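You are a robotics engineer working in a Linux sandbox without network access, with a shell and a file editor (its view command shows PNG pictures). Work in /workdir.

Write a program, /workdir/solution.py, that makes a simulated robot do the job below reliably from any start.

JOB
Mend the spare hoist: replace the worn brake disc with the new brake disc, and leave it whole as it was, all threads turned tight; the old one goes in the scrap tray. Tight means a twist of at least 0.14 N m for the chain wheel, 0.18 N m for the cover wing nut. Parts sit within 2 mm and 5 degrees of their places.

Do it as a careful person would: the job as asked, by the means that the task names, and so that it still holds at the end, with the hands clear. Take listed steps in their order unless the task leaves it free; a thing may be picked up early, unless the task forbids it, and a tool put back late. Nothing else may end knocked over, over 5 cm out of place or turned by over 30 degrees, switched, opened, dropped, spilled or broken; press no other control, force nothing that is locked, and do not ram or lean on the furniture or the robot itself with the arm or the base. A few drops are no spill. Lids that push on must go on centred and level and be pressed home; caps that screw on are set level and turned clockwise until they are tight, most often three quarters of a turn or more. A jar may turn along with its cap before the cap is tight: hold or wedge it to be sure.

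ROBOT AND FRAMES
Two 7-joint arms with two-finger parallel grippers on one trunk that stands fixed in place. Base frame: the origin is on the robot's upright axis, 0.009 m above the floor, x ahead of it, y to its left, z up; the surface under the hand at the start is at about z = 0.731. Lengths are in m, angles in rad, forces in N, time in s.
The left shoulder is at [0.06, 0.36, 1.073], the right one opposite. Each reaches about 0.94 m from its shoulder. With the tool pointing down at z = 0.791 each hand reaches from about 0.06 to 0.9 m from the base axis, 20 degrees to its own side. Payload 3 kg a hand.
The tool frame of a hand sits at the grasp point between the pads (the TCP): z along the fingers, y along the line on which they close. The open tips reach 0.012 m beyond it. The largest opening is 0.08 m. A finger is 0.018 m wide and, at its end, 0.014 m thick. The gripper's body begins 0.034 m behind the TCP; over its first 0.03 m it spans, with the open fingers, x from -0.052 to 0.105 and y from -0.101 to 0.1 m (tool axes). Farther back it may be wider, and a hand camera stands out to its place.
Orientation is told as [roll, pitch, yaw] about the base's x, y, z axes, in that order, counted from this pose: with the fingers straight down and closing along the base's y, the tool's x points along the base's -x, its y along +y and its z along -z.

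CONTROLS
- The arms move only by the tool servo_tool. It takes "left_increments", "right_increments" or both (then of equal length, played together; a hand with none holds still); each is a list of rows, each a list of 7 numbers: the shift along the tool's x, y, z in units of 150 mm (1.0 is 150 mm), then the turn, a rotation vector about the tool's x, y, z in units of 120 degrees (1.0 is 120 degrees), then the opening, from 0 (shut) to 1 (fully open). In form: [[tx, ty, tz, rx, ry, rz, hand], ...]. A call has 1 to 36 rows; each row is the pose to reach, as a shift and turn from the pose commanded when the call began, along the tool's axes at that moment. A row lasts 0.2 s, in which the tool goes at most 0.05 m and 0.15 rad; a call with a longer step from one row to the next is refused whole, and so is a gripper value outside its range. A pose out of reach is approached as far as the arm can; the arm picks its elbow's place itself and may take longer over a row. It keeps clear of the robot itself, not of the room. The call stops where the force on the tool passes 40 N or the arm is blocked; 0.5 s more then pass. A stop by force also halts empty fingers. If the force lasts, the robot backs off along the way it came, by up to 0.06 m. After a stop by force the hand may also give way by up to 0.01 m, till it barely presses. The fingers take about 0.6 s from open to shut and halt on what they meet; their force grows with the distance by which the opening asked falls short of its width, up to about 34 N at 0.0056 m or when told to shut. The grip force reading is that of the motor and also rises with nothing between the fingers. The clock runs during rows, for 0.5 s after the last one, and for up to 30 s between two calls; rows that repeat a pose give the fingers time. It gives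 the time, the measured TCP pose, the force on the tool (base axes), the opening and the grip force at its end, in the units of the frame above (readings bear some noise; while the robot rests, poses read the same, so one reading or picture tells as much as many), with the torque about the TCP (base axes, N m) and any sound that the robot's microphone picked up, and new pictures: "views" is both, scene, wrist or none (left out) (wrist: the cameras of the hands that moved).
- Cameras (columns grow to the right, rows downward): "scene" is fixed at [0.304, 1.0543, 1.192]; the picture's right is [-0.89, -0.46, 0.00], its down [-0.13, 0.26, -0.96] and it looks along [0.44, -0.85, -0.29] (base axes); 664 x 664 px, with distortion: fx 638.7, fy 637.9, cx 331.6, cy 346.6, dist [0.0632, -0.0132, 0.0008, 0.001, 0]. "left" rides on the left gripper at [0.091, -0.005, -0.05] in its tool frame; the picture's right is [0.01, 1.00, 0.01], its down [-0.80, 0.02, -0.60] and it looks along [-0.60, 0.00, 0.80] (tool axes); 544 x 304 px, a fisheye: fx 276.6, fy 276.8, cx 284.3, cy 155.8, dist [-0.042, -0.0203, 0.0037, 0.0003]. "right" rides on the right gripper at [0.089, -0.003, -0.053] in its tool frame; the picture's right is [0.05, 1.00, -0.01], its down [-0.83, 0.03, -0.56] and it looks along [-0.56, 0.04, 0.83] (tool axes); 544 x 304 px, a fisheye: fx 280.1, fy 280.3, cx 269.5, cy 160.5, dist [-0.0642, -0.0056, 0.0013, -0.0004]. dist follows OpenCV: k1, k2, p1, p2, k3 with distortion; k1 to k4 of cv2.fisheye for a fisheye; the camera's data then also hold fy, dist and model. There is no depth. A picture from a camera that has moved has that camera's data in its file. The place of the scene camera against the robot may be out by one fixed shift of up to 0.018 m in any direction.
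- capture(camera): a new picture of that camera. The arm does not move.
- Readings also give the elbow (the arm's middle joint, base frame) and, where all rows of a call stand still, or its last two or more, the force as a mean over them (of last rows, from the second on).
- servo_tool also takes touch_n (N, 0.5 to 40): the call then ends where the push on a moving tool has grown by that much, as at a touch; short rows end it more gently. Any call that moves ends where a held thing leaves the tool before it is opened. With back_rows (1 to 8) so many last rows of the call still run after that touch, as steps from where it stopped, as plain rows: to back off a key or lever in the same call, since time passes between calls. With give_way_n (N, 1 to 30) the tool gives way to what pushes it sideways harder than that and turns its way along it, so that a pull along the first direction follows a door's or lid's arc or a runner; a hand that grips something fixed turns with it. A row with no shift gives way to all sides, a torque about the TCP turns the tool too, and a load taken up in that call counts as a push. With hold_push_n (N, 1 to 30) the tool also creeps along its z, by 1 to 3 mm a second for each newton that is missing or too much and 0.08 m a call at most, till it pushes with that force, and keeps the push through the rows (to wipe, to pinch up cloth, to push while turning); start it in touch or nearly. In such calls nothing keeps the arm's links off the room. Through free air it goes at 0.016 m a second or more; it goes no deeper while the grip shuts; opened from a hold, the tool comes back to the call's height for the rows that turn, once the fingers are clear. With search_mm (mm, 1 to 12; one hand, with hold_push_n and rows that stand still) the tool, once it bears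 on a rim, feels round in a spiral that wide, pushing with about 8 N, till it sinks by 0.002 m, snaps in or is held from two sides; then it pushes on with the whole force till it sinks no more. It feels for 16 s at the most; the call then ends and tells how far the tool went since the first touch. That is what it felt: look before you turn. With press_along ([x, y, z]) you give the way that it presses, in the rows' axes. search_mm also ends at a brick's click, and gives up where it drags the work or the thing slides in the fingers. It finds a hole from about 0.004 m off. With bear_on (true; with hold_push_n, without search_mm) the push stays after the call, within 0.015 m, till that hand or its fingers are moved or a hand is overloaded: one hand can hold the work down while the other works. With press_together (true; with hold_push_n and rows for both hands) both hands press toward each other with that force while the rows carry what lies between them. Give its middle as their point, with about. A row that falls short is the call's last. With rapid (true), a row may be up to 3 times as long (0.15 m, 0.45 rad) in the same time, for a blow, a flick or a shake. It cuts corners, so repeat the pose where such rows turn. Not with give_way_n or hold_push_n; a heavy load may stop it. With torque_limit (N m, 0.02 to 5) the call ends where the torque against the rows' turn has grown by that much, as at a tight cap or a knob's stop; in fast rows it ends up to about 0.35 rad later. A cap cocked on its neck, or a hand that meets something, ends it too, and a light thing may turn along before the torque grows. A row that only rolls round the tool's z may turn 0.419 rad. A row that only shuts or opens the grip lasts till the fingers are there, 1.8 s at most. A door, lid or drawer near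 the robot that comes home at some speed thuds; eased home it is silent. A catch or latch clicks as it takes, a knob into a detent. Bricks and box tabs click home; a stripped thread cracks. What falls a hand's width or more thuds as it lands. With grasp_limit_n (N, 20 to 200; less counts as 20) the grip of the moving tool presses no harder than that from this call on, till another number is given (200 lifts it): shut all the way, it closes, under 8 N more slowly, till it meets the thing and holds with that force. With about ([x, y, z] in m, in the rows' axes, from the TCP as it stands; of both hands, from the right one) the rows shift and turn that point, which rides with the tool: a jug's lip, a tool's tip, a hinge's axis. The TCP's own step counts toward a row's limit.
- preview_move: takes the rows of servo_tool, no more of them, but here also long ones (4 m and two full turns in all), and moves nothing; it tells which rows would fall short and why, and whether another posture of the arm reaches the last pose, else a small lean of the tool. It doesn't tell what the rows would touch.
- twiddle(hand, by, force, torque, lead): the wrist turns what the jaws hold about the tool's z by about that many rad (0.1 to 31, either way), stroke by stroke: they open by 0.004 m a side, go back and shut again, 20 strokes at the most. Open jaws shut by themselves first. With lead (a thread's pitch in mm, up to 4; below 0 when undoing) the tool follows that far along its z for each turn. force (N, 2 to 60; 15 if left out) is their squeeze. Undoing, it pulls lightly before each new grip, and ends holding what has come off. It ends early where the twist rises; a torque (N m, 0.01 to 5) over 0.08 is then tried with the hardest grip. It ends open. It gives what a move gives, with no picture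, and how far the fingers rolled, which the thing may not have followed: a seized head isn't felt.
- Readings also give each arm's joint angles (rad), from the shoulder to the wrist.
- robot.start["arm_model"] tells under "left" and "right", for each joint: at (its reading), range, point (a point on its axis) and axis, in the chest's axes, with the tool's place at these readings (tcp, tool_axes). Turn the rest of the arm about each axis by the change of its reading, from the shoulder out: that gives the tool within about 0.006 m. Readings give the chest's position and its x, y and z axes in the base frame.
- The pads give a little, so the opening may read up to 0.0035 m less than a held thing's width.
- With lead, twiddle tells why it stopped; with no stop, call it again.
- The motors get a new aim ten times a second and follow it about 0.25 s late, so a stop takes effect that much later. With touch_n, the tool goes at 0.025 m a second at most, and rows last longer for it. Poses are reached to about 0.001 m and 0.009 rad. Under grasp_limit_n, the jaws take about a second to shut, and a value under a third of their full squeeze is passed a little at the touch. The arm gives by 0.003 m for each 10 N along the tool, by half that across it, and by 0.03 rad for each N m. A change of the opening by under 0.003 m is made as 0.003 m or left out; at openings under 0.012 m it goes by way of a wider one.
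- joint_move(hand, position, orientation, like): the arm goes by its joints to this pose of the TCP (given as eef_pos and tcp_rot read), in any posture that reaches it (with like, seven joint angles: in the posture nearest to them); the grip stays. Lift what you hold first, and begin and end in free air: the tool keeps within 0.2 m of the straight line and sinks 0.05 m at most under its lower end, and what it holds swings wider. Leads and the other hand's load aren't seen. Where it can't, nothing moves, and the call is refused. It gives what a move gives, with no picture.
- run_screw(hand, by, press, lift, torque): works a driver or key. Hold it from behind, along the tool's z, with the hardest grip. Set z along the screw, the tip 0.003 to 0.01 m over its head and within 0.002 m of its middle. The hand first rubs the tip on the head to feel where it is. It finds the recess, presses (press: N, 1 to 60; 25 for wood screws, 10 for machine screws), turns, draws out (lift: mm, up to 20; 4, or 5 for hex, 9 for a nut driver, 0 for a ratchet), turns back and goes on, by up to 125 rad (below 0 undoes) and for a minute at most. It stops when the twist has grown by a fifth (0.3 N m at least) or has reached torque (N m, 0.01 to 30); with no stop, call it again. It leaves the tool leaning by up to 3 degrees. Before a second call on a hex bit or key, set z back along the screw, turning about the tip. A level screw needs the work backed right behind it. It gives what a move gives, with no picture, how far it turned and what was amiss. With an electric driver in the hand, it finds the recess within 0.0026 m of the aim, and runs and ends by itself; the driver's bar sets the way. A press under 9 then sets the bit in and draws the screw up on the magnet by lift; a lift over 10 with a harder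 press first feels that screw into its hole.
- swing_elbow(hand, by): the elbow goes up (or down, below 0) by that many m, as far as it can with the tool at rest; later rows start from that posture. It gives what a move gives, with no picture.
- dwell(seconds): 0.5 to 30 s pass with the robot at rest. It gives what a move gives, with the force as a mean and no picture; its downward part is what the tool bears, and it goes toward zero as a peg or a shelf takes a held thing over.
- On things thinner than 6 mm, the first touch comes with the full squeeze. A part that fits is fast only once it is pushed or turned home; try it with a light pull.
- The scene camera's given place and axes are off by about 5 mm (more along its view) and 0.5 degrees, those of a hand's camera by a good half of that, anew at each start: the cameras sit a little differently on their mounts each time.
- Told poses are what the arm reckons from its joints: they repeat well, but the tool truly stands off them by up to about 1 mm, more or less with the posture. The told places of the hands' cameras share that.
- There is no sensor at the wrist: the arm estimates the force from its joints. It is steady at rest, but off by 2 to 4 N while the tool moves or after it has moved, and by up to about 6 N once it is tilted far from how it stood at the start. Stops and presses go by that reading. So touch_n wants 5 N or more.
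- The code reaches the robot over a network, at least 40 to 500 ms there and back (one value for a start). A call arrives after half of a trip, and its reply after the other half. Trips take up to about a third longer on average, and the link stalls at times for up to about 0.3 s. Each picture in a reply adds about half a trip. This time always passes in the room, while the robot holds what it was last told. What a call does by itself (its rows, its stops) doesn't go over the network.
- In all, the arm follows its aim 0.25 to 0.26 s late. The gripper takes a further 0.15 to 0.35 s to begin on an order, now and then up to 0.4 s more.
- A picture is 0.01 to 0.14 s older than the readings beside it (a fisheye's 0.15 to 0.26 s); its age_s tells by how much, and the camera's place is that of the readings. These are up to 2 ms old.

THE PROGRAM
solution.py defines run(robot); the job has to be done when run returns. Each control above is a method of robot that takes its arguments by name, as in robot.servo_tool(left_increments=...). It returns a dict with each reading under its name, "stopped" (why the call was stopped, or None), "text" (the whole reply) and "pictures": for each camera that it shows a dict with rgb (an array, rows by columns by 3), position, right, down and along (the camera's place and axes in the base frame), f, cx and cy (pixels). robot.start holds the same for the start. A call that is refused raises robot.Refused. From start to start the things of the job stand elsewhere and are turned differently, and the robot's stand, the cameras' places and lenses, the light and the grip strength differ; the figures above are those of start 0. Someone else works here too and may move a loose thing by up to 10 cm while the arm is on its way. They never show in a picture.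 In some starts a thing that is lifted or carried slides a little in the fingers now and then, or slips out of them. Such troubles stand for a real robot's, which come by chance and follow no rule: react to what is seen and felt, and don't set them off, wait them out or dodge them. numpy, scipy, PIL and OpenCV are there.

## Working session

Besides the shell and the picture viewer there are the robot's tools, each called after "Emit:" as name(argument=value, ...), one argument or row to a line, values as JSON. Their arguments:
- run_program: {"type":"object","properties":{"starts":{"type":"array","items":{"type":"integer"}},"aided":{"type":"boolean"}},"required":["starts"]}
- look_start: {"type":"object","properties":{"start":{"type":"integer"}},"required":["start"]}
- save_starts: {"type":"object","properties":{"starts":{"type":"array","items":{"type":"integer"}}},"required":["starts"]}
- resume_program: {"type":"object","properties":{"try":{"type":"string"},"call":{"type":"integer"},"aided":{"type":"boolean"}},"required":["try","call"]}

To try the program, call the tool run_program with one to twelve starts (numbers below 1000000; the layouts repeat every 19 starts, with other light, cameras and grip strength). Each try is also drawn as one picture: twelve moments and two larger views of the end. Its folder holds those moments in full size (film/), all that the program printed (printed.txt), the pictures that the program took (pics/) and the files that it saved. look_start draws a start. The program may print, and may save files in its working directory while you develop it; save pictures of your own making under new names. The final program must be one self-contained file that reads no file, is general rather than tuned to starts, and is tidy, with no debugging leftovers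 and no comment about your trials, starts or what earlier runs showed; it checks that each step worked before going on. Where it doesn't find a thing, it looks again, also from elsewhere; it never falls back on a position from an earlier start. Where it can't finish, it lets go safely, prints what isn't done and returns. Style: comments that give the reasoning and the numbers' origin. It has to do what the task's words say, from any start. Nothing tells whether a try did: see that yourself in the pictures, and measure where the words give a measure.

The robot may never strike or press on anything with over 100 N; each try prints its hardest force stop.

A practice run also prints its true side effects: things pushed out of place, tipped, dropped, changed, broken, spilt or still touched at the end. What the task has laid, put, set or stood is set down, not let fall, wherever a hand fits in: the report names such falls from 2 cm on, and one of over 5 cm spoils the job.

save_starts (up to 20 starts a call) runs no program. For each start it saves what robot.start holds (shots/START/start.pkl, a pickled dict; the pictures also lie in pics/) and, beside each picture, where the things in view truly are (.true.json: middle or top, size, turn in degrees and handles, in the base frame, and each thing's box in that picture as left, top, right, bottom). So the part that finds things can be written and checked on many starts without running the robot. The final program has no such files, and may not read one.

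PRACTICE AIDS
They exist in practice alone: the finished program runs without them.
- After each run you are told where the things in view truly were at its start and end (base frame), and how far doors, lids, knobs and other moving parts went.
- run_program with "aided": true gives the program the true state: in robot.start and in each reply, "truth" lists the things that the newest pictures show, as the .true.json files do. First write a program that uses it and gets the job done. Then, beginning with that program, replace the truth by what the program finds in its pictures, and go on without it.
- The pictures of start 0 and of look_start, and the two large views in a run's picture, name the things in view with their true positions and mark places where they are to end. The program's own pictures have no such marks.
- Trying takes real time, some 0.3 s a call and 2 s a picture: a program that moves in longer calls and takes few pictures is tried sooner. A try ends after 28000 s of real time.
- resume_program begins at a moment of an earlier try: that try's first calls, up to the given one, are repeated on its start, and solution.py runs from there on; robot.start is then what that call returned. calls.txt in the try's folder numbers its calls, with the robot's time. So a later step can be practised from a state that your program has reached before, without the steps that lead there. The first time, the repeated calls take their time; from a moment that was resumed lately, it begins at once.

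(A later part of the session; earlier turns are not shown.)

```bash
cd /workdir && wc -l src/*.py && cat src/a_head.py src/b_vision.py
```

```text
   42 src/a_head.py
  188 src/b_vision.py
   71 src/c_kinds.py
  192 src/d_arm.py
  343 src/e_bench.py
  271 src/f_job.py
 1107 total
"""Replace the worn brake disc of the spare hoist.

As on the leaflet, the two wing nuts, the cover, the shaft cap and the chain
wheel come off and are stood on the table; the worn disc goes into the scrap
tray, the new one takes its seat, and the rest goes back in reverse order.

Things are found by matching their edges in the hand cameras' pictures. Every
grip is checked by its width, every seat by touch, every thread by its twist.
"""

from copy import copy
from dataclasses import dataclass, replace
from itertools import product
from operator import itemgetter

import cv2
import numpy as np
from scipy.optimize import least_squares
from scipy.spatial import ConvexHull
from scipy.spatial.transform import Rotation

UP = np.array([0.0, 0.0, 1.0])


class Trouble(Exception):
    """A step did not work."""


def about_z(angle):
    return Rotation.from_euler("z", angle).as_matrix()


def nearest(angle, target, period=2 * np.pi):
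    """The angle, give or take whole periods, that lies closest to `target`."""
    return target + (angle - target + period / 2) % period - period / 2


def apart(a, b):
    """The distance between points as seen from above."""
    return np.linalg.norm(a[..., :2] - b[..., :2], axis=-1)


# --------------------------------------------------------------------------
# Shapes and pictures
# --------------------------------------------------------------------------

def circle(radius, x=0.0, sides=48):
    angles = np.arange(sides) * 2 * np.pi / sides
    return np.stack([x + radius * np.cos(angles), radius * np.sin(angles)], 1)


def grid_about(centre, span, step):
    """A level square of points, rows by columns by 3."""
    marks = step * np.arange(-round(span / step), round(span / step) + 1)
    return centre + np.dstack([*np.meshgrid(marks, marks), np.zeros((len(marks),) * 2)])


class Prism:
    """The convex hull of a flat outline, drawn out from `low` to `high` along the third axis."""

    def __init__(self, outline, low, high, axes=np.eye(3)):
        outline = outline[ConvexHull(outline).vertices]
        n = len(outline)
        lower, upper = (np.c_[outline, np.full(n, z)] @ axes.T for z in (low, high))
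        following = np.roll(np.arange(n), -1)
        walls = np.cross(lower[following] - lower, axes[:, 2])
        walls /= np.linalg.norm(walls, axis=1, keepdims=True)
        self.normals = np.vstack([walls, -axes[:, 2], axes[:, 2]])
        self.offsets = np.r_[(walls * lower).sum(1), -low, high]
        self.starts = np.vstack([lower, upper, lower[following]])
        self.ends = np.vstack([lower[following], upper[following], upper[following]])
        self.faces = np.c_[np.tile(np.arange(n), 3), np.r_[[n] * n, [n + 1] * n, following]]

    def edges(self, eye, spacing):
        """Points and directions along the outline and the sharp creases seen from `eye`."""
        facing = (self.normals @ eye > self.offsets)[self.faces]
        sharp = (self.normals[self.faces[:, 0]] * self.normals[self.faces[:, 1]]).sum(1) < 0.5
        drawn = (facing[:, 0] != facing[:, 1]) | (facing[:, 0] & sharp)
        starts, runs = self.starts[drawn], (self.ends - self.starts)[drawn]
        lengths = np.linalg.norm(runs, axis=1)
        reached = np.r_[0, np.cumsum(lengths)]
        marks = np.arange(spacing / 2, reached[-1], spacing)
        which = np.searchsorted(reached, marks) - 1
        tangents = runs[which] / lengths[which, None]
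        return starts[which] + tangents * (marks - reached[which])[:, None], tangents

    def hides(self, points, eye):
        """Whether the sight lines from these points to `eye` pass through the prism."""
        outside = points @ self.normals.T - self.offsets + 2e-4  # So that it does not hide its own skin.
        rate = (eye - points) @ self.normals.T + 1e-12
        crossing = -outside / rate
        enter = np.where(rate < 0, crossing, 0).max(-1)
        leave = np.where(rate > 0, crossing, 1).min(-1)
        return np.maximum(enter, 0) < leave


class View:
    """One picture of a hand camera, with the maps that the finders work on."""

    def __init__(self, picture, mount):
        self.picture = picture
        self.remount(mount)
        rgb = cv2.GaussianBlur(picture["rgb"].astype(np.float32), (0, 0), 0.8)
        # Logarithms make a contrast count the same in sun and in shade; the
        # offset keeps the grain of the darkest pixels from counting as one.
        self.log = np.log(rgb + 10.0)
        across, down = (cv2.Sobel(self.log, cv2.CV_32F, i, 1 - i, scale=1 / 8) for i in (1, 0))
        self.slopes = np.dstack([(a * b).mean(2) for a, b in ((across, across), (across, down), (down, down))])

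    def remount(self, mount):
        """Correct the told camera pose by a shift and a turn in the camera's own axes."""
        told = np.array([self.picture[k] for k in ("right", "down", "along")]).T
        self.eye = np.array(self.picture["position"]) + told @ mount[:3]
        self.axes = told @ Rotation.from_rotvec(mount[3:]).as_matrix()
        return self

    def project(self, points):
        """Pixels of base-frame points; what lies outside the lens's field lands off the picture."""
        x, y, z = np.moveaxis((points - self.eye) @ self.axes, -1, 0)
        lens = self.picture
        radius = np.hypot(x, y) + 1e-9
        angle = np.arctan2(radius, z)
        gain = angle * np.polyval([*lens["dist"][::-1], 1], angle ** 2) / radius
        pixels = np.stack([lens["cx"] + lens["f"] * x * gain, lens["cy"] + lens["fy"] * y * gain], -1)
        pixels[angle > 1.0] = -100.0  # The fisheyes' pictures turn black beyond this angle.
        return pixels

    @staticmethod
    def sample(image, pixels):
        """Values of a map at a two-dimensional array of pixels; zero off the picture."""
        chunks = np.array_split(pixels.astype(np.float32), len(pixels) // 30000 + 1)  # OpenCV's limit on rows.
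        return np.vstack([cv2.remap(image, chunk, None, cv2.INTER_LINEAR) for chunk in chunks])

    def tinted(self, points, hue):
        """Where these points show a colour. The table fills most of a picture, so the median is the colour cast."""
        strength = self.log @ np.float32(hue)
        return self.sample(strength - np.median(strength[:, 60:-60]), self.project(points)) > 1

    def edges(self, shape, place, turn, scale):
        """A shape's visible edges, some 3 pixels apart: points in its own frame, their pixels and normals."""
        eye = (self.eye - place) @ turn / scale
        spacing = 3 * np.linalg.norm(eye) / self.picture["f"]
        points, tangents = map(np.vstack, zip(*(prism.edges(eye, spacing) for prism in shape)))
        seen = ~np.any([prism.hides(points, eye) for prism in shape], 0)
        pixels, ahead = (self.project(place + scale * p[seen] @ turn.T) for p in (points, points + 1e-4 * tangents))
        runs = (ahead - pixels) / (np.linalg.norm(ahead - pixels, axis=1, keepdims=True) + 1e-12)
        return points[seen], pixels, runs[:, ::-1] * [1, -1]

    def steepness(self, pixels, normals):
        """How fast the colour changes at these pixels: along the normals, and at right angles to them."""
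        xx, xy, yy = np.moveaxis(self.sample(self.slopes, pixels), -1, 0)
        x, y = normals.T
        across = xx * x * x + 2 * xy * x * y + yy * y * y
        return np.sqrt(np.maximum([across, xx + yy - across], 0))

    def merits(self, shape, places, turn, scale):
        """For neighbouring places of a shape: near 1 if all its edges show, about 0 on plain ground.

        Only the direction in which they show worst counts, as a shadow's straight edge bears out just one.
        """
        points, _, normals = (a[::len(a) // 100 + 1] for a in self.edges(shape, places.mean(0), turn, scale))
        across, along = self.steepness(self.project(places[:, None] + scale * points @ turn.T), normals)
        shown = (across - along) / (across + along + 0.03)  # 0.03 is about twice the grain.
        shares = (normals @ circle(1, sides=8)[:4].T) ** 2
        return (shown @ shares / np.maximum(shares.sum(0), len(points) / 3)).min(1)

    def nearest_edges(self, pixels, normals, reach):
        """The steepest point within `reach` pixels along each normal, and whether it is an edge."""
        offsets = np.arange(-reach, reach + 0.5)
        across, along = self.steepness(pixels + offsets[:, None, None] * normals, normals)
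        best, each = across[1:-1].argmax(0) + 1, np.arange(len(pixels))
        before, peak, after = (across[best + k, each] for k in (-1, 0, 1))
        found = (peak > np.maximum(before, after)) & (peak > 2 * along[best, each] + 0.01)
        summit = offsets[best] + (after - before) / np.maximum(4 * peak - 2 * before - 2 * after, 1e-6)
        return pixels + summit[:, None] * normals, found


MERIT = itemgetter(0)  # Of a match.


def match(views, kind, scale, places, yaws=None):
    """The merit, place and yaw at which the views show a kind of part best."""
    places = np.reshape(places, (-1, 3))
    best = (0.0, np.zeros(3), 0.0)
    if kind.hue:
        spots = scale * np.c_[circle(0.37 * kind.width, sides=8), np.full(8, kind.height)]  # On its top face.
        places = places[np.max([view.tinted(places[:, None] + spots, kind.hue).mean(1) for view in views], 0) > 0.6]
    cells = places // 0.06 @ [1, 100, 10000]  # Within a cell, the part shows the camera much the same side.
    for cell in np.unique(cells):
        near = places[cells == cell]
        for yaw in yaws or np.arange(0, kind.period, 0.13):
            merits = np.mean([view.merits(kind.shape, near, about_z(yaw), scale) for view in views], 0)
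            if merits.max() > best[0]:
                best = merits.max(), near[merits.argmax()], yaw
    return best


def fit(views, kind, guess, slack):
    """Draw a kind of part onto the edges in the views, to a fraction of a pixel.

    `guess` is [x, y, z, yaw, scale], followed by the camera's mount if that is
    to be found too; `slack` tells how far each of these is likely to be off.
    """
    def assume(change):
        state = guess + change * slack
        if len(state) > 5:
            for view in views:
                view.remount(state[5:])
        return state

    def misses(change, marks):
        state, result = assume(change), [change]
        for view, (points, targets, normals) in zip(views, marks):
            pixels = view.project(state[:3] + state[4] * points @ about_z(state[3]).T)
            miss = ((pixels - targets) * normals).sum(1)
            result.append(np.sign(miss) * np.sqrt(np.log1p(4 * miss ** 2)) / 2)  # A stray edge counts little.
        return np.concatenate(result)

    def marks_in(view, state, reach):
        points, pixels, normals = view.edges(kind.shape, state[:3], about_z(state[3]), state[4])
        targets, found = view.nearest_edges(pixels, normals, reach)
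        return points[found], targets[found], normals[found]

    best = np.zeros(len(guess))
    for pixels_off in (6, 5, 4, 4, 3, 3, 2, 2):
        edges = [marks_in(view, assume(best), pixels_off) for view in views]
        best = least_squares(misses, best, max_nfev=20, args=(edges,)).x
    return assume(best)
```

```bash
cd /workdir && cat src/c_kinds.py src/d_arm.py
```

```text
# --------------------------------------------------------------------------
# The hoist's parts
# --------------------------------------------------------------------------

ROUND = np.pi / 32  # A small step of yaw, which stands for the period of a round part.


@dataclass
class Kind:
    """A part's build, in metres at scale 1, as measured on a hoist whose cover is 0.15 m long."""

    name: str
    shape: list  # Prisms, from the middle of its foot.
    height: float
    seat: float  # The foot's height in the whole hoist, counted from the top of the cover's dome.
    width: float  # Between the pads.
    tips: float = 0.0  # How high over the foot the fingertips end.
    play: float = 0.014  # How much wider the fingers open. Any more would rub the dome at the nuts.
    feel: float = 0.0  # The opening at which the fingertips come down on its top.
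    lean: float = 0.0  # Of the hand that takes it.
    squeeze: float = 200  # The grip's limit in N; 200 is none.
    period: float = ROUND  # It looks the same after this turn.
    across: float = 0.0  # The hand's yaw against the part's.
    hue: tuple = ()
    merit: float = 0.28  # The least that counts as seen; bare table and shadows stay under 0.2.
    room: float = 0.09  # What it needs to itself on the table.
    pitch: float = 0.0
    tight: float = 0.0  # In N m: well over what the job asks, as the measure may be 0.2 too high.
    notch: float = 0.0  # The turn that adds 0.12 N m once it is seated.
    pull: float = 0.0065  # The arm gives 3 mm for 10 N, so aiming this much higher is a pull of 20 N.
    hop: float = 0.004  # How far the open fingers rise to roll back over it.


# Weights on the logarithms of red, green and blue. Their sum is about 2 on things of that colour and 0 on the table.
REDDISH, GREEN, BLUE = (3.6, -3.6, 0), (-6, 12, -6), (-2, 0, 2)

STUD = 0.0635  # From the shaft to either stud.
TABLE = -0.161  # From the top of the dome.
REST = 0.016  # The height of the new disc's wooden rest.
TRAY_RIM, TRAY_FLOOR = 0.028, 0.004

UPRIGHT = Rotation.from_euler("x", 90, degrees=True).as_matrix()
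WING = np.array([(6, 1), (13, 6), (17.2, 13), (16.5, 17), (13, 18.8), (10, 17), (6, 9)]) / 1000

# A nut is held by its hub, with the wings standing out between the fingers.
NUT = Kind("wing nut",
           [Prism(circle(0.008), 0, 0.01), Prism(circle(0.004), 0.0099, 0.01),
            Prism(WING, -0.0018, 0.0018, UPRIGHT), Prism(WING * [-1, 1], -0.0018, 0.0018, UPRIGHT)],
           height=0.0188, seat=-0.0272, width=0.0154, tips=0.003, feel=0.016, period=np.pi, merit=0.22,
           pitch=0.00125, tight=0.55, notch=0.12, pull=0.0035, hop=0.02)
# The dome's wall is thin enough for a pad to dig in, so it is held gently and where its top backs it.
COVER = Kind("cover",
             [Prism(np.vstack([circle(0.0525), circle(0.0115, STUD), circle(0.0115, -STUD)]), 0.0147, 0.0167),
              Prism(circle(0.0522), 0, 0.0157), Prism(circle(0.025), 0.0157, 0.0435)],
             height=0.0435, seat=-0.0435, width=0.049, tips=0.031, squeeze=20, period=np.pi, across=np.pi / 2,
             hue=REDDISH, room=0.14)
CAP = Kind("shaft cap", [Prism(circle(0.0115), 0, 0.0145)],
           height=0.0145, seat=-0.0195, width=0.022, tips=0.002, hue=BLUE)
WHEEL = Kind("chain wheel",
             [Prism(circle(0.046), 0.0195, 0.0225), Prism(circle(0.046), 0.004, 0.007),
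              Prism(circle(0.0187), 0.022, 0.0343), Prism(circle(0.007), 0.0342, 0.0343)],
             height=0.0343, seat=-0.054, width=0.036, tips=0.025, feel=0.022, room=0.11,
             pitch=0.006, tight=0.35, notch=0.04)
# The shaft stands higher over the disc than the fingers are long, so discs are
# taken with the hand leaning; then the lower corners of the pads do the pinching.
WORN_DISC = Kind("worn disc", [Prism(circle(0.027), 0, 0.006), Prism(circle(0.0128), 0.0059, 0.006)],
                 height=0.006, seat=-0.06, width=0.0527, play=0.007, feel=0.037, lean=np.radians(33), room=0.12)
NEW_DISC = replace(WORN_DISC, name="new disc", hue=GREEN)
PINCH = np.array([-0.009, 0.0, 0.0128])  # Midway between those corners, in the tool's axes.


# --------------------------------------------------------------------------
# The arms
# --------------------------------------------------------------------------

DOWN = np.diag([-1.0, 1.0, -1.0])  # The tool's axes with the fingers straight down.
WIDE_OPEN = 0.08
ROW_UNITS = np.r_[[0.15] * 3, [np.radians(120)] * 3, WIDE_OPEN]
TIP = 0.0128  # How far the shut fingertips reach beyond the TCP.
WRIST = 0.2  # How far the wrist lies behind the TCP.
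REACH = 0.78  # How far from its shoulder, seen from above, the wrist gets with ease.


def attitude(yaw, lean):
    """The tool's axes, turned by `yaw` and leaning so that the camera's side rises."""
    return about_z(yaw) @ DOWN @ Rotation.from_euler("y", lean).as_matrix()


def to_wrist(yaw, lean):
    return -WRIST * attitude(yaw, lean)[:, 2]


class Arm:
    """One arm. A pose is [x, y, z, yaw, lean, opening], with the yaw not wrapped.

    Rows count from the commanded pose, which the robot does not tell, and the
    measured one is up to 0.5 mm off it by friction. So the commanded pose is
    kept here by reckoning (`aim`) and only drawn toward the readings.
    """

    def __init__(self, robot, side):
        self.robot, self.side = robot, side
        self.sign = 1 if side == "left" else -1
        self.shoulder = np.array([0.06, 0.36 * self.sign])
        self.middle_yaw = -1.2 * self.sign  # Over the hoist, the last joint is then in the middle of its range.
        self.read(robot.start)
        self.reckon_anew()
        self.plan = []
        self.mount = np.zeros(6)  # How its camera sits off the told pose.
        self.dome = None  # The top of the hoist by its own reckoning, which is a millimetre off the other's.

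    def read(self, reply):
        self.reply = reply
        self.position, turn, self.force, self.torque, self.width = (
            np.array(reply[f"{self.side}_{name}"])
            for name in ("eef_pos", "tcp_rot", "force", "ft_torque", "grip_width"))
        self.axes = Rotation.from_euler("xyz", turn).as_matrix() @ DOWN

    def reckon_anew(self):
        closing, fingers = self.axes[:, 1], self.axes[:, 2]
        yaw = nearest(np.arctan2(-closing[0], closing[1]), self.middle_yaw)
        lean = np.arctan2(self.axes[2, 0], -fingers[2])
        self.aim, self.aim_axes = np.r_[self.position, yaw, lean, np.clip(self.width, 0, WIDE_OPEN)], self.axes

    @property
    def yaw(self):
        return nearest(np.arctan2(-self.axes[0, 1], self.axes[1, 1]), self.aim[3])

    def bearing(self, at):
        return np.arctan2(*(at[:2] - self.shoulder)[::-1])

    def within_reach(self, at, yaw, lean):
        """This place of the TCP, drawn toward the shoulder if need be."""
        out = (at + to_wrist(yaw, lean))[:2] - self.shoulder
        return at - np.r_[out, 0] * max(0, 1 - REACH / np.linalg.norm(out))

    def then(self, at=None, z=None, yaw=None, lean=None, opening=None, step=0.04, turn=0.14, rest=0):
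        """Add a leg to the plan, in rows of at most `step` and `turn`, and `rest` still rows.

        It is the wrist that goes straight, so all of a leg is within reach if its ends are.
        """
        start = self.plan[-1] if self.plan else self.aim
        goal = start.copy()
        if at is not None:
            goal[:len(at)] = at
        for index, value in enumerate((z, yaw, lean, opening), 2):
            if value is not None:
                goal[index] = value
        change = goal - start
        swing = WRIST * abs(change[3]) * max(start[4], goal[4])
        rows = int(np.ceil(max((np.linalg.norm(change[:3]) + swing) / step, np.hypot(*change[3:5]) / turn, 1)))
        for share in np.minimum(np.arange(1, rows + rest + 1) / rows, 1):
            pose = np.r_[start[:5] + share * change[:5], goal[5]]
            pose[:3] += (1 - share) * to_wrist(*start[3:5]) + share * to_wrist(*goal[3:5]) - to_wrist(*pose[3:5])
            self.plan.append(pose)
        return self

    def play(self, **options):
        """Carry out the plan; False if it was stopped."""
        plan, self.plan = np.array(self.plan), []
        while len(plan):
            lead_in = self.lead_in()
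            poses, plan = np.split(plan, [36 - len(lead_in)])
            try:
                self.read(self.robot.servo_tool(**{f"{self.side}_increments": lead_in + self.rows(poses)}, **options))
            except self.robot.Refused as refusal:
                raise Trouble(f"a move was refused: {refusal}") from refusal
            if self.reply["stopped"]:
                self.take_stop(poses)
                return False
            self.aim, self.aim_axes = poses[-1].copy(), attitude(*poses[-1, 3:5])
        return True

    def rows(self, poses):
        rows, turn = [], np.zeros(3)
        for pose in poses:
            last, turn = turn, Rotation.from_matrix(self.aim_axes.T @ attitude(*pose[3:5])).as_rotvec()
            if turn @ last < -1:  # Past half a turn the rotation vector flips; carry it on instead.
                turn *= 1 - 2 * np.pi / np.linalg.norm(turn)
            shift = self.aim_axes.T @ (pose - self.aim)[:3]
            rows.append((np.r_[shift, turn, pose[5]] / ROW_UNITS).tolist())
        return rows

    def lead_in(self):
        """Rows that square the tool up first, if a stop or a pose out of reach has left it over 0.01 rad askew."""
        row = self.rows([self.aim])[0]
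        count = int(np.linalg.norm((row * ROW_UNITS)[3:6]) / 0.1 + 0.9)
        return np.linspace([0] * 6 + row[6:], row, count + 1)[1:].tolist()

    def take_stop(self, poses):
        """After a stop the robot aims at where the tool got to: on the rows' line after a touch, else as measured."""
        moving = np.ptp(np.vstack([self.aim, poses])[:, :4], axis=0) > 1e-5
        misses = [np.linalg.norm(pose[:3] - self.position) + 0.1 * np.linalg.norm(attitude(*pose[3:5]) - self.axes)
                  for pose in poses]
        self.aim = poses[np.argmin(misses)].copy()
        self.aim[:4] = np.where(moving, np.r_[self.position, self.yaw], self.aim[:4])
        self.aim_axes = attitude(*self.aim[3:5])
        if "row's line" not in self.reply["stopped"]:
            self.trim(1.0)
        if "left the tool" in self.reply["stopped"]:
            raise Trouble(f"it slipped out of the {self.side} hand")

    def trim(self, share):
        """Draw the reckoned aim toward the measured pose."""
        self.aim[:3] += share * (self.position - self.aim[:3])
        miss = Rotation.from_matrix(self.aim_axes.T @ self.axes).as_rotvec()
        self.aim_axes = self.aim_axes @ Rotation.from_rotvec(share * miss).as_matrix()

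    def go(self, **options):
        """Carry out a plan that ends in free air, and see to it that the tool gets there."""
        goal = self.plan[-1]
        for _ in range(4):
            if not self.then(goal, rest=1).play(**options):
                raise Trouble(f"the {self.side} hand met something on its way")
            arrived = (np.linalg.norm(self.position - goal[:3]) < 0.0015
                       and np.abs(self.axes - attitude(*goal[3:5])).max() < 0.02)
            self.trim(0.4 if arrived else 0.9)
            if arrived:
                return
        raise Trouble(f"the {self.side} hand cannot reach {goal[:3].round(3)}")

    def creep(self):
        """Like `go`, but slowly, and stopped by a light touch."""
        self.go(touch_n=12)

    def touch(self, lowest):
        """Feel downward; the TCP's height at the touch.

        The force estimate is noisy, so a stop only counts once it repeats.
        """
        last = np.inf
        while not self.then(z=lowest - 0.004, step=0.0012).play(touch_n=5.5):  # The arm gives 4 mm for that force.
            if last - self.position[2] < 0.0007:
                return self.position[2]
            last = self.position[2]
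        raise Trouble(f"the {self.side} hand felt nothing beneath it")

    def open_to(self, opening):
        """Set the fingers and wait for them: the gripper may begin most of a second late."""
        for _ in range(3):
            self.then(opening=opening).play()
            if abs(self.width - opening) < 0.003:
                break
        return self

    def twist(self):
        """The mean reading of the twist against a clockwise turn; it jitters while the fingers hold something fast."""
        return np.mean([self.robot.dwell(seconds=0.5)[f"{self.side}_ft_torque"][2] for _ in range(4)])

    def unwind(self):
        """Go by the joints to the posture in which the three that twist the arm stand at zero."""
        try:
            self.read(self.robot.joint_move(hand=self.side, position=[0.45, 0.36 * self.sign, 1.15],
                                            orientation=[0, 0, 0], like=[0, -0.53, 0, 2.39, 0, 1.28, 0]))
        except self.robot.Refused as refusal:
            print(f"The {self.side} arm keeps its posture: {refusal}")
        self.reckon_anew()

    def look(self):
        self.then(rest=3).play()  # The picture is up to 0.26 s older than the pose that comes with it.
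        return View(self.robot.capture(camera=self.side)["pictures"][self.side], self.mount)
```

```bash
cd /workdir && cat src/e_bench.py
```

```text
# --------------------------------------------------------------------------
# The bench: moving about and finding things
# --------------------------------------------------------------------------

# Points on the hand, in the tool's axes: its wide body, the plug and the camera on its sides, the wrist.
HAND = np.array([(x, y, z) for x in (-0.03, 0.03) for y in np.linspace(-0.1, 0.1, 11) for z in (-0.034, -0.1)]
                + [(x, y, -0.05) for x in (-0.052, 0.105) for y in (-0.025, 0.025)]
                + [(x, y, z) for x, y in circle(0.045, sides=12) for z in np.linspace(-0.22, -0.1, 7)])
# The hoist from above as circles (x along the studs, y, radius): its body, its two posts, its hook.
FOOTPRINT = np.array([(0, 0, 0.06), (STUD, 0, 0.015), (-STUD, 0, 0.015), (0, 0.095, 0.03)])
# Poses over the dome (x, y, z, yaw, lean; mirrored for the right arm). Seeing the cover
# from all round tells an error in the camera's mount apart from the cover's own place.
SURVEY = [(-0.02, 0, 0.13, 0, 0), (0, 0, 0.07, 1.3, 0), (0, 0.06, 0.06, 0, 0), (0, -0.06, 0.06, 0, 0),
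          (0, 0, 0.07, -1.57, 0), (0, 0, 0.05, -3.14, 0.2), (-0.04, 0, 0.06, -3.14, 0.57)]
LOOKOUTS = (0.58, 0.2), (0.64, 0.3), (0.62, 0.14), (0.5, 0.3)  # For the left hand; mirrored for the right.
VANTAGES = np.array([(0, 0, 0), (-0.1, 0, 0), (0, 0.13, 0), (0, -0.13, 0)])  # Where to look for what is missing.
VEERS = 0, 0, 0.8, -0.8, 1.6, -1.6  # Each further try comes from another side, in case something is in the way.
TOLD_TABLE = 0.731  # Good to a centimetre.
HEADROOM = 0.06  # With the TCP this far over the dome, any held part clears the hoist.


class Part:
    """One part: its kind, the arm that handles it, its seat, and where its foot is now."""

    def __init__(self, kind, arm, scale, yaw=0.0, aside=np.zeros(3)):
        self.kind, self.arm, self.scale = kind, arm, scale
        self.seat = arm.dome + scale * (aside + kind.seat * UP)
        self.place, self.yaw = self.seat.copy(), yaw
        self.width = kind.width * scale
        self.opening = self.width + kind.play
        self.spot = None  # Where it waits on the table.
        self.entry = 0.0  # How far above its seat its thread or fit takes hold.
        self.hold = None  # While it is held: the hand's yaw against its own.
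        self.left_at = arm.middle_yaw  # The hand's yaw when it last let go.
        self.setbacks = 0  # How often the present step has failed.

    @property
    def on_axis(self):
        return apart(self.place, self.seat) < 0.004

    @property
    def axis(self):
        """The places where it may be on its shaft or stud."""
        return self.seat + np.outer(np.arange(0, 0.02, 0.001), UP)

    def tcp(self, foot, yaw, lean):
        """Where the TCP is when it holds the part with its foot at `foot`."""
        if self.kind.lean:
            return foot - attitude(yaw, lean) @ PINCH
        return foot + (self.kind.tips * self.scale + TIP) * UP


class Bench:
    """The arms, and what is known of the things before them."""

    def __init__(self, robot):
        self.arms = Arm(robot, "left"), Arm(robot, "right")
        self.busy = set(self.arms)
        self.travel_height = 1.05
        self.scale, self.stud_yaw = 1.0, 0.0
        self.table = self.dome = self.tray = None
        self.parts = []

    # ---- Moving about

    def nearer_arm(self, place):
        return min(self.arms, key=lambda arm: apart(place, arm.shoulder))

    def reachable(self, places):
        """Those places that a hand gets to. The parts pictured on the upright leaflet seem to lie beyond them."""
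        places = np.reshape(places, (-1, 3))
        out = np.min([apart(places, arm.shoulder) for arm in self.arms], 0)
        return places[(0.25 < out) & (out < REACH + 0.1)]

    def retire(self, arm):
        """Take an arm back to its own side."""
        arm.then(z=max(arm.aim[2], self.travel_height)).then([0.38, 0.48 * arm.sign, 1.1], yaw=0, lean=0).go()
        self.busy.discard(arm)

    def travel(self, arm, at, yaw, lean=0.0, opening=None):
        """Go up, across above the hoist, and gently down to `at`; or straight there if it is hardly aside."""
        for other in self.busy - {arm}:
            self.retire(other)
        self.busy.add(arm)
        if apart(arm.aim, at) + 0.1 * np.abs(arm.aim[3:5] - [yaw, lean]).sum() > 0.015:
            arm.then(z=max(arm.aim[2], self.travel_height))
            arm.then(at, z=max(at[2], self.travel_height), yaw=yaw, lean=lean, opening=opening).go()
        arm.then(at, yaw=yaw, lean=lean, opening=opening).creep()

    def limber_up(self, arm):
        """Give an arm a fresh posture.

        As it works, its first and third joints wind up against each other. At this
        place the upper arm stands upright, so they unwind without swinging the tool.
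        """
        self.travel(arm, np.r_[arm.shoulder + [0.555, 0], 1.1], 0)
        arm.unwind()

    def clear_yaw(self, arm, at, lean, wish, period=ROUND):
        """A yaw that keeps the hand off the hoist and within reach: if it can, `wish` or whole periods from it."""
        def cost(yaw):
            points = (at - arm.dome + HAND @ attitude(yaw, lean).T) @ about_z(self.stud_yaw) / self.scale
            gap = np.maximum((apart(points[:, None], FOOTPRINT) - FOOTPRINT[:, 2]).min(1), points[:, 2] + 0.015).min()
            short = apart(at, arm.within_reach(at, yaw, lean))
            askew, away = (abs(nearest(yaw, wish, whole) - wish) for whole in (period, 2 * np.pi))
            return 1000 * (max(0.015 - gap, 0) + short) + 8 * askew + away

        # The last joint turns 2.86 rad either way from 45 degrees inward of the arm's own direction.
        middle = arm.bearing(at) - arm.sign * np.pi / 4
        yaws = wish + ROUND * np.arange(-64, 65)
        return min(yaws[abs(yaws - middle) < 2.86], key=cost)

    @staticmethod
    def leaning_yaw(arm, place):
        """A leaning hand leans toward the robot, but 30 degrees off: in line with the forearm the wrist would lock."""
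        return arm.bearing(place) - arm.sign * np.radians(150)

    def grip_yaw(self, part):
        """The hand's yaw for taking a part."""
        arm, kind = part.arm, part.kind
        if part.on_axis and kind.lean:  # The hand has room only between the studs.
            return nearest(self.stud_yaw + np.pi / 2, -np.pi * arm.sign, np.pi)
        if part.on_axis:
            return nearest(part.yaw + kind.across, arm.middle_yaw, kind.period)
        easiest = self.leaning_yaw(arm, part.place) if kind.lean else part.left_at
        wish = nearest(part.yaw + kind.across, easiest + VEERS[part.setbacks], kind.period)
        return self.clear_yaw(arm, part.tcp(part.place, wish, kind.lean), kind.lean, wish, kind.period)

    def allot_spots(self, parts, taken):
        """Give each part a place on the bare table between the hoist and the robot, well apart from all else."""
        for part in parts:
            offsets = np.mgrid[-0.29:-0.185:0.01, -0.3:0.305:0.01].reshape(2, -1).T
            spots = self.dome[:2] + offsets
            crowding = np.maximum(apart(spots, part.arm.shoulder) + 0.1 - REACH, 0)  # It may get moved by 0.1 m.
            for place, room in taken:
                crowding += np.maximum(max(part.kind.room, room) - apart(spots, place), 0)
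            part.spot = np.r_[spots[np.argmin(20 * crowding + np.linalg.norm(offsets, axis=1))], self.table]
            taken = taken + [(part.spot, part.kind.room)]

    # ---- Finding things

    def overview(self, x, y):
        """Find the hoist, the tray and the new disc roughly, with both hands high up; the disc's place."""
        self.busy, views = set(self.arms), []
        for arm in sorted(self.arms, key=lambda arm: abs(arm.aim[1])):
            arm.then([x, y * arm.sign, 1.12], yaw=0, lean=0.22, opening=0).go()  # Shut fingers hide least.
            views.append(arm.look())
        foot = TOLD_TABLE - TABLE + COVER.seat
        places = [grid_about([0.68, 0, foot + rise], 0.3, 0.003) for rise in np.arange(-0.02, 0.035, 0.01)]
        merit, place, yaw = match(views, COVER, 1.0, places)
        if merit < 0.15:
            raise Trouble("the hoist is not to be seen")
        self.dome, self.stud_yaw = place + COVER.height * UP, nearest(yaw, -np.pi / 2, np.pi)
        self.table, self.travel_height = self.dome[2] + TABLE, self.dome[2] + HEADROOM
        trays = [(apart(tray, view.eye), tray) for view in views for tray in self.trays_in(view, self.dome, 0.55)]
        if not trays:
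            raise Trouble("the scrap tray is not to be seen")
        self.tray = min(trays, key=lambda found: found[0])[1]
        places = [grid_about([0.68, 0, self.table + REST + rise], 0.5, 0.003) for rise in (-0.01, 0.01)]
        merit, disc, _ = max((match([view], NEW_DISC, 1.0, self.reachable(places)) for view in views), key=MERIT)
        if merit < 0.15:
            raise Trouble("the new disc is not to be seen")
        return disc

    def view_hoist(self, arm):
        views = []
        for x, y, z, yaw, lean in SURVEY:
            at = arm.within_reach(self.dome + [x, y, z], yaw * arm.sign, lean)
            self.travel(arm, at, yaw * arm.sign, lean, WIDE_OPEN)
            views.append(arm.look())
        return views

    def feel_dome(self, arm):
        """All heights count from the dome's top, so it is felt at three spots."""
        self.travel(arm, self.dome + (TIP + 0.03) * UP, arm.middle_yaw, opening=0)
        heights = []
        for aside in circle(0.004, sides=3):
            arm.then(self.dome[:2] + aside).go()
            heights.append(arm.touch(self.dome[2] + TIP - 0.02))
            arm.then(z=heights[-1] + 0.012)
        self.dome[2] = np.median(heights) - TIP
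        self.travel_height = self.dome[2] + HEADROOM
        arm.then(z=self.travel_height).go()

    def measure_hoist(self, arm, views):
        """Find the cover in one arm's views, and with it that arm's camera mount; the cover's yaw and scale."""
        def best_state(scale, mount, places, yaws):
            merit, place, yaw = match([view.remount(mount) for view in views], COVER, scale, places, yaws)
            return np.r_[merit, place, yaw, scale, mount]

        def refine(state):
            for _ in range(3):
                state[2] = self.dome[2] + state[4] * COVER.seat
                state = fit(views, COVER, state, [0.01, 0.01, 0.0005, 0.1, 0.04] + [0.003] * 3 + [0.006] * 3)
            return best_state(state[4], state[5:], state[:3], [state[3]])

        shifts = np.linspace(-0.008, 0.008, 5)  # A camera sits about 3 mm off its told place, at worst thrice that.
        guesses = [best_state(scale, np.r_[right, down, np.zeros(4)],
                              grid_about(self.dome + scale * COVER.seat * UP, 0.02, 0.002), [self.stud_yaw])
                   for scale, right, down in product((0.92, 0.96, 1.0, 1.04, 1.08), shifts, shifts)]
        for guess in sorted(guesses, key=MERIT, reverse=True)[:5]:
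            merit, x, y, _, yaw, scale, *mount = refine(guess[1:])
            if merit > 0.33:  # The cover's own edges give about 0.5, wrong ones half of that at most.
                arm.dome, arm.mount = np.r_[x, y, self.dome[2]], np.array(mount)
                return yaw, scale
        raise Trouble("the hoist's cover is not to be made out")

    def find_nut(self, side, views):
        """The wing nut on one stud, with the way its wings point and how far it sits short of tight."""
        stud = side * STUD * about_z(self.stud_yaw)[:, 0]
        nut = Part(NUT, self.nearer_arm(self.dome + stud), self.scale, aside=stud)
        merit, place, yaw = match(views[nut.arm], NUT, self.scale, [nut.seat + 0.001 * k * UP for k in range(5)])
        if merit < 0.12:
            raise Trouble("a wing nut is not to be seen on its stud")
        state = fit(views[nut.arm], NUT, np.r_[place, yaw, self.scale], [0.001, 0.001, 0.002, 0.2, 0])
        nut.seat[:2], nut.place, nut.yaw = state[:2], state[:3], state[3]
        return nut

    def list_parts(self, disc):
        """Measure the hoist and list its parts in the order in which they come off, then the new disc."""
        main = self.nearer_arm(self.dome)
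        views = {arm: self.view_hoist(arm) for arm in sorted(self.arms, key=lambda arm: arm is main)}
        self.feel_dome(main)
        self.stud_yaw, self.scale = np.mean([self.measure_hoist(arm, views[arm]) for arm in self.arms], 0)
        self.dome, self.table = main.dome, self.dome[2] + TABLE * self.scale
        nuts = [self.find_nut(side, views) for side in (-1, 1)]
        cover, cap, wheel = (Part(kind, main, self.scale, self.stud_yaw) for kind in (COVER, CAP, WHEEL))
        worn = Part(WORN_DISC, self.nearer_arm(self.tray), self.scale)
        new = Part(NEW_DISC, self.nearer_arm(disc), self.scale)
        new.place = np.r_[disc[:2], self.table + REST]
        self.locate(new)
        self.parts = [*nuts, cover, cap, wheel, worn, new]
        self.allot_spots([wheel, cap, *nuts, cover, new, worn], [(new.place, 0.17), (self.tray, 0.17)])

    def survey(self):
        """Find everything, beginning anew from another lookout if something is missing."""
        for lookout in LOOKOUTS:
            try:
                return self.list_parts(self.overview(*lookout))
            except Trouble as trouble:
                print(f"Looking again, as {trouble}.")
            for arm in self.arms:
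                self.retire(arm)
        raise Trouble("the things for the job were not all found")

    def trays_in(self, view, about, span):
        """The middles of the red rectangles of a tray's size in a view; seen aslant, its walls add to that."""
        step = 0.002
        grid = grid_about(np.r_[about[:2], self.table + TRAY_RIM], span, step)
        red = view.tinted(grid, REDDISH)
        # The hoist and its cover are much the same colour.
        for top in [self.dome] + [part.place + COVER.height * UP for part in self.parts if part.kind is COVER]:
            red &= ~Prism(circle(0.085, sides=12), TABLE, 0).hides(grid - top, view.eye - top)
        trays = []
        for outline in cv2.findContours(red.astype(np.uint8), cv2.RETR_EXTERNAL, cv2.CHAIN_APPROX_SIMPLE)[0]:
            middle, sides, _ = cv2.minAreaRect(outline)
            if (np.abs(step * np.sort(sides) - [0.116, 0.141]).max() < 0.028
                    and cv2.contourArea(outline) > 0.78 * np.prod(sides)):
                trays.append(np.r_[grid[0, 0, :2] + step * np.array(middle), self.table + TRAY_FLOOR])
        return trays

    def locate_tray(self, arm):
        """See where the tray is now. The camera looks straight down, and ahead of what the hand holds."""
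        yaw, lean = self.leaning_yaw(arm, self.tray), WORN_DISC.lean
        for shift in [VANTAGES[0], *VANTAGES]:
            at = np.r_[self.tray[:2], self.travel_height] + about_z(yaw) @ [0.07, 0, 0] + shift
            self.travel(arm, arm.within_reach(at, yaw, lean), yaw, lean)
            view = arm.look()
            for tray in self.trays_in(view, self.tray, 0.25):
                moved, self.tray = apart(tray, self.tray), tray
                if moved < 0.025:
                    return view
        raise Trouble("the scrap tray is not to be seen")

    def vacant(self, part, places):
        """Those places at which a part would not overlap its twin: the other nut, or the other disc."""
        places = np.reshape(places, (-1, 3))
        for other in self.parts:
            if other is not part and other.kind.shape is part.kind.shape:
                places = places[apart(places, other.place) > 0.8 * part.width]
        return places

    def resting_places(self, part, about):
        """Where a lost part may have come to rest: round about, on its shaft or stud, or, a nut, on the cover."""
        levels = [0, TRAY_FLOOR, REST] if part.kind.lean else [0]
        around = self.reachable([grid_about(np.r_[about[:2], self.table + level], 0.16, 0.002) for level in levels])
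        places = [around[apart(around, self.dome) > 0.11], part.axis]
        if part.kind is NUT:
            flange = grid_about(np.r_[self.dome[:2], part.seat[2]], STUD, 0.002)
            places.append(flange[abs(apart(flange, self.dome) - 0.045) < 0.012])
        return self.vacant(part, np.vstack(places))

    def look_round(self, arm, about):
        """Three pictures from above. Fingers and shadows, which may pass for a nut in one, move between them."""
        # The hand stays clear of the robot's body, and this side of the hoist, as the tall leaflet stands behind it.
        middle, views = [np.clip(about[0], 0.35, self.dome[0]) - 0.03, about[1]], []
        for aside in circle(0.05, sides=3):
            self.travel(arm, arm.within_reach(np.r_[middle + aside, self.travel_height], 0, 0.25), 0, 0.25, 0)
            views.append(arm.look())
        return views

    def guesses(self, part):
        """Copies of a part at the places where it may be: where it was left, then what is most like it from above."""
        yield copy(part)
        for about in part.place + VANTAGES:
            views, places = self.look_round(part.arm, about), self.resting_places(part, about)
            for _ in range(2):
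                guess = copy(part)
                merit, guess.place, guess.yaw = match(views, part.kind, self.scale, places)
                places = places[apart(places, guess.place) > 0.03]
                if merit > part.kind.merit / 2.5:
                    yield guess

    def look_closely(self, part, guess):
        """Whether a part is about where it is guessed to be; if so, note its place and yaw.

        The first look is from the posture in which it will be taken. If that leaves a doubt, as the edge of the
        hand's shadow does, more come from either side; the more pictures, the less merit comes by chance.
        """
        arm, kind, views = part.arm, part.kind, []
        for veer, share in (0, 1), (0.6, 0.8), (-0.6, 0.7):
            wish = self.grip_yaw(guess) + veer
            at = guess.tcp(guess.place, wish, kind.lean) + 0.06 * UP
            yaw = self.clear_yaw(arm, at, kind.lean, wish)
            self.travel(arm, arm.within_reach(at, yaw, kind.lean), yaw, kind.lean, WIDE_OPEN)
            views.append(arm.look())
            places, free = (part.axis, UP) if guess.on_axis else (grid_about(guess.place, 0.025, 0.001), 1 - UP)
            merit, place, yaw = match(views, kind, self.scale, self.vacant(part, places))
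            if merit < kind.merit / 2:
                return False
            if merit > share * kind.merit:
                state = fit(views, kind, np.r_[place, yaw, self.scale], [*0.002 * free, 0.1, 0])
                if apart(state, guess.place) < 0.01:
                    part.place, part.yaw = state[:3], nearest(state[3], part.yaw, kind.period)
                    return True
                guess.place, guess.yaw = state[:3], state[3]
        return False

    def locate(self, part):
        if not any(self.look_closely(part, guess) for guess in self.guesses(part)):
            raise Trouble(f"the {part.kind.name} is not to be seen")
```

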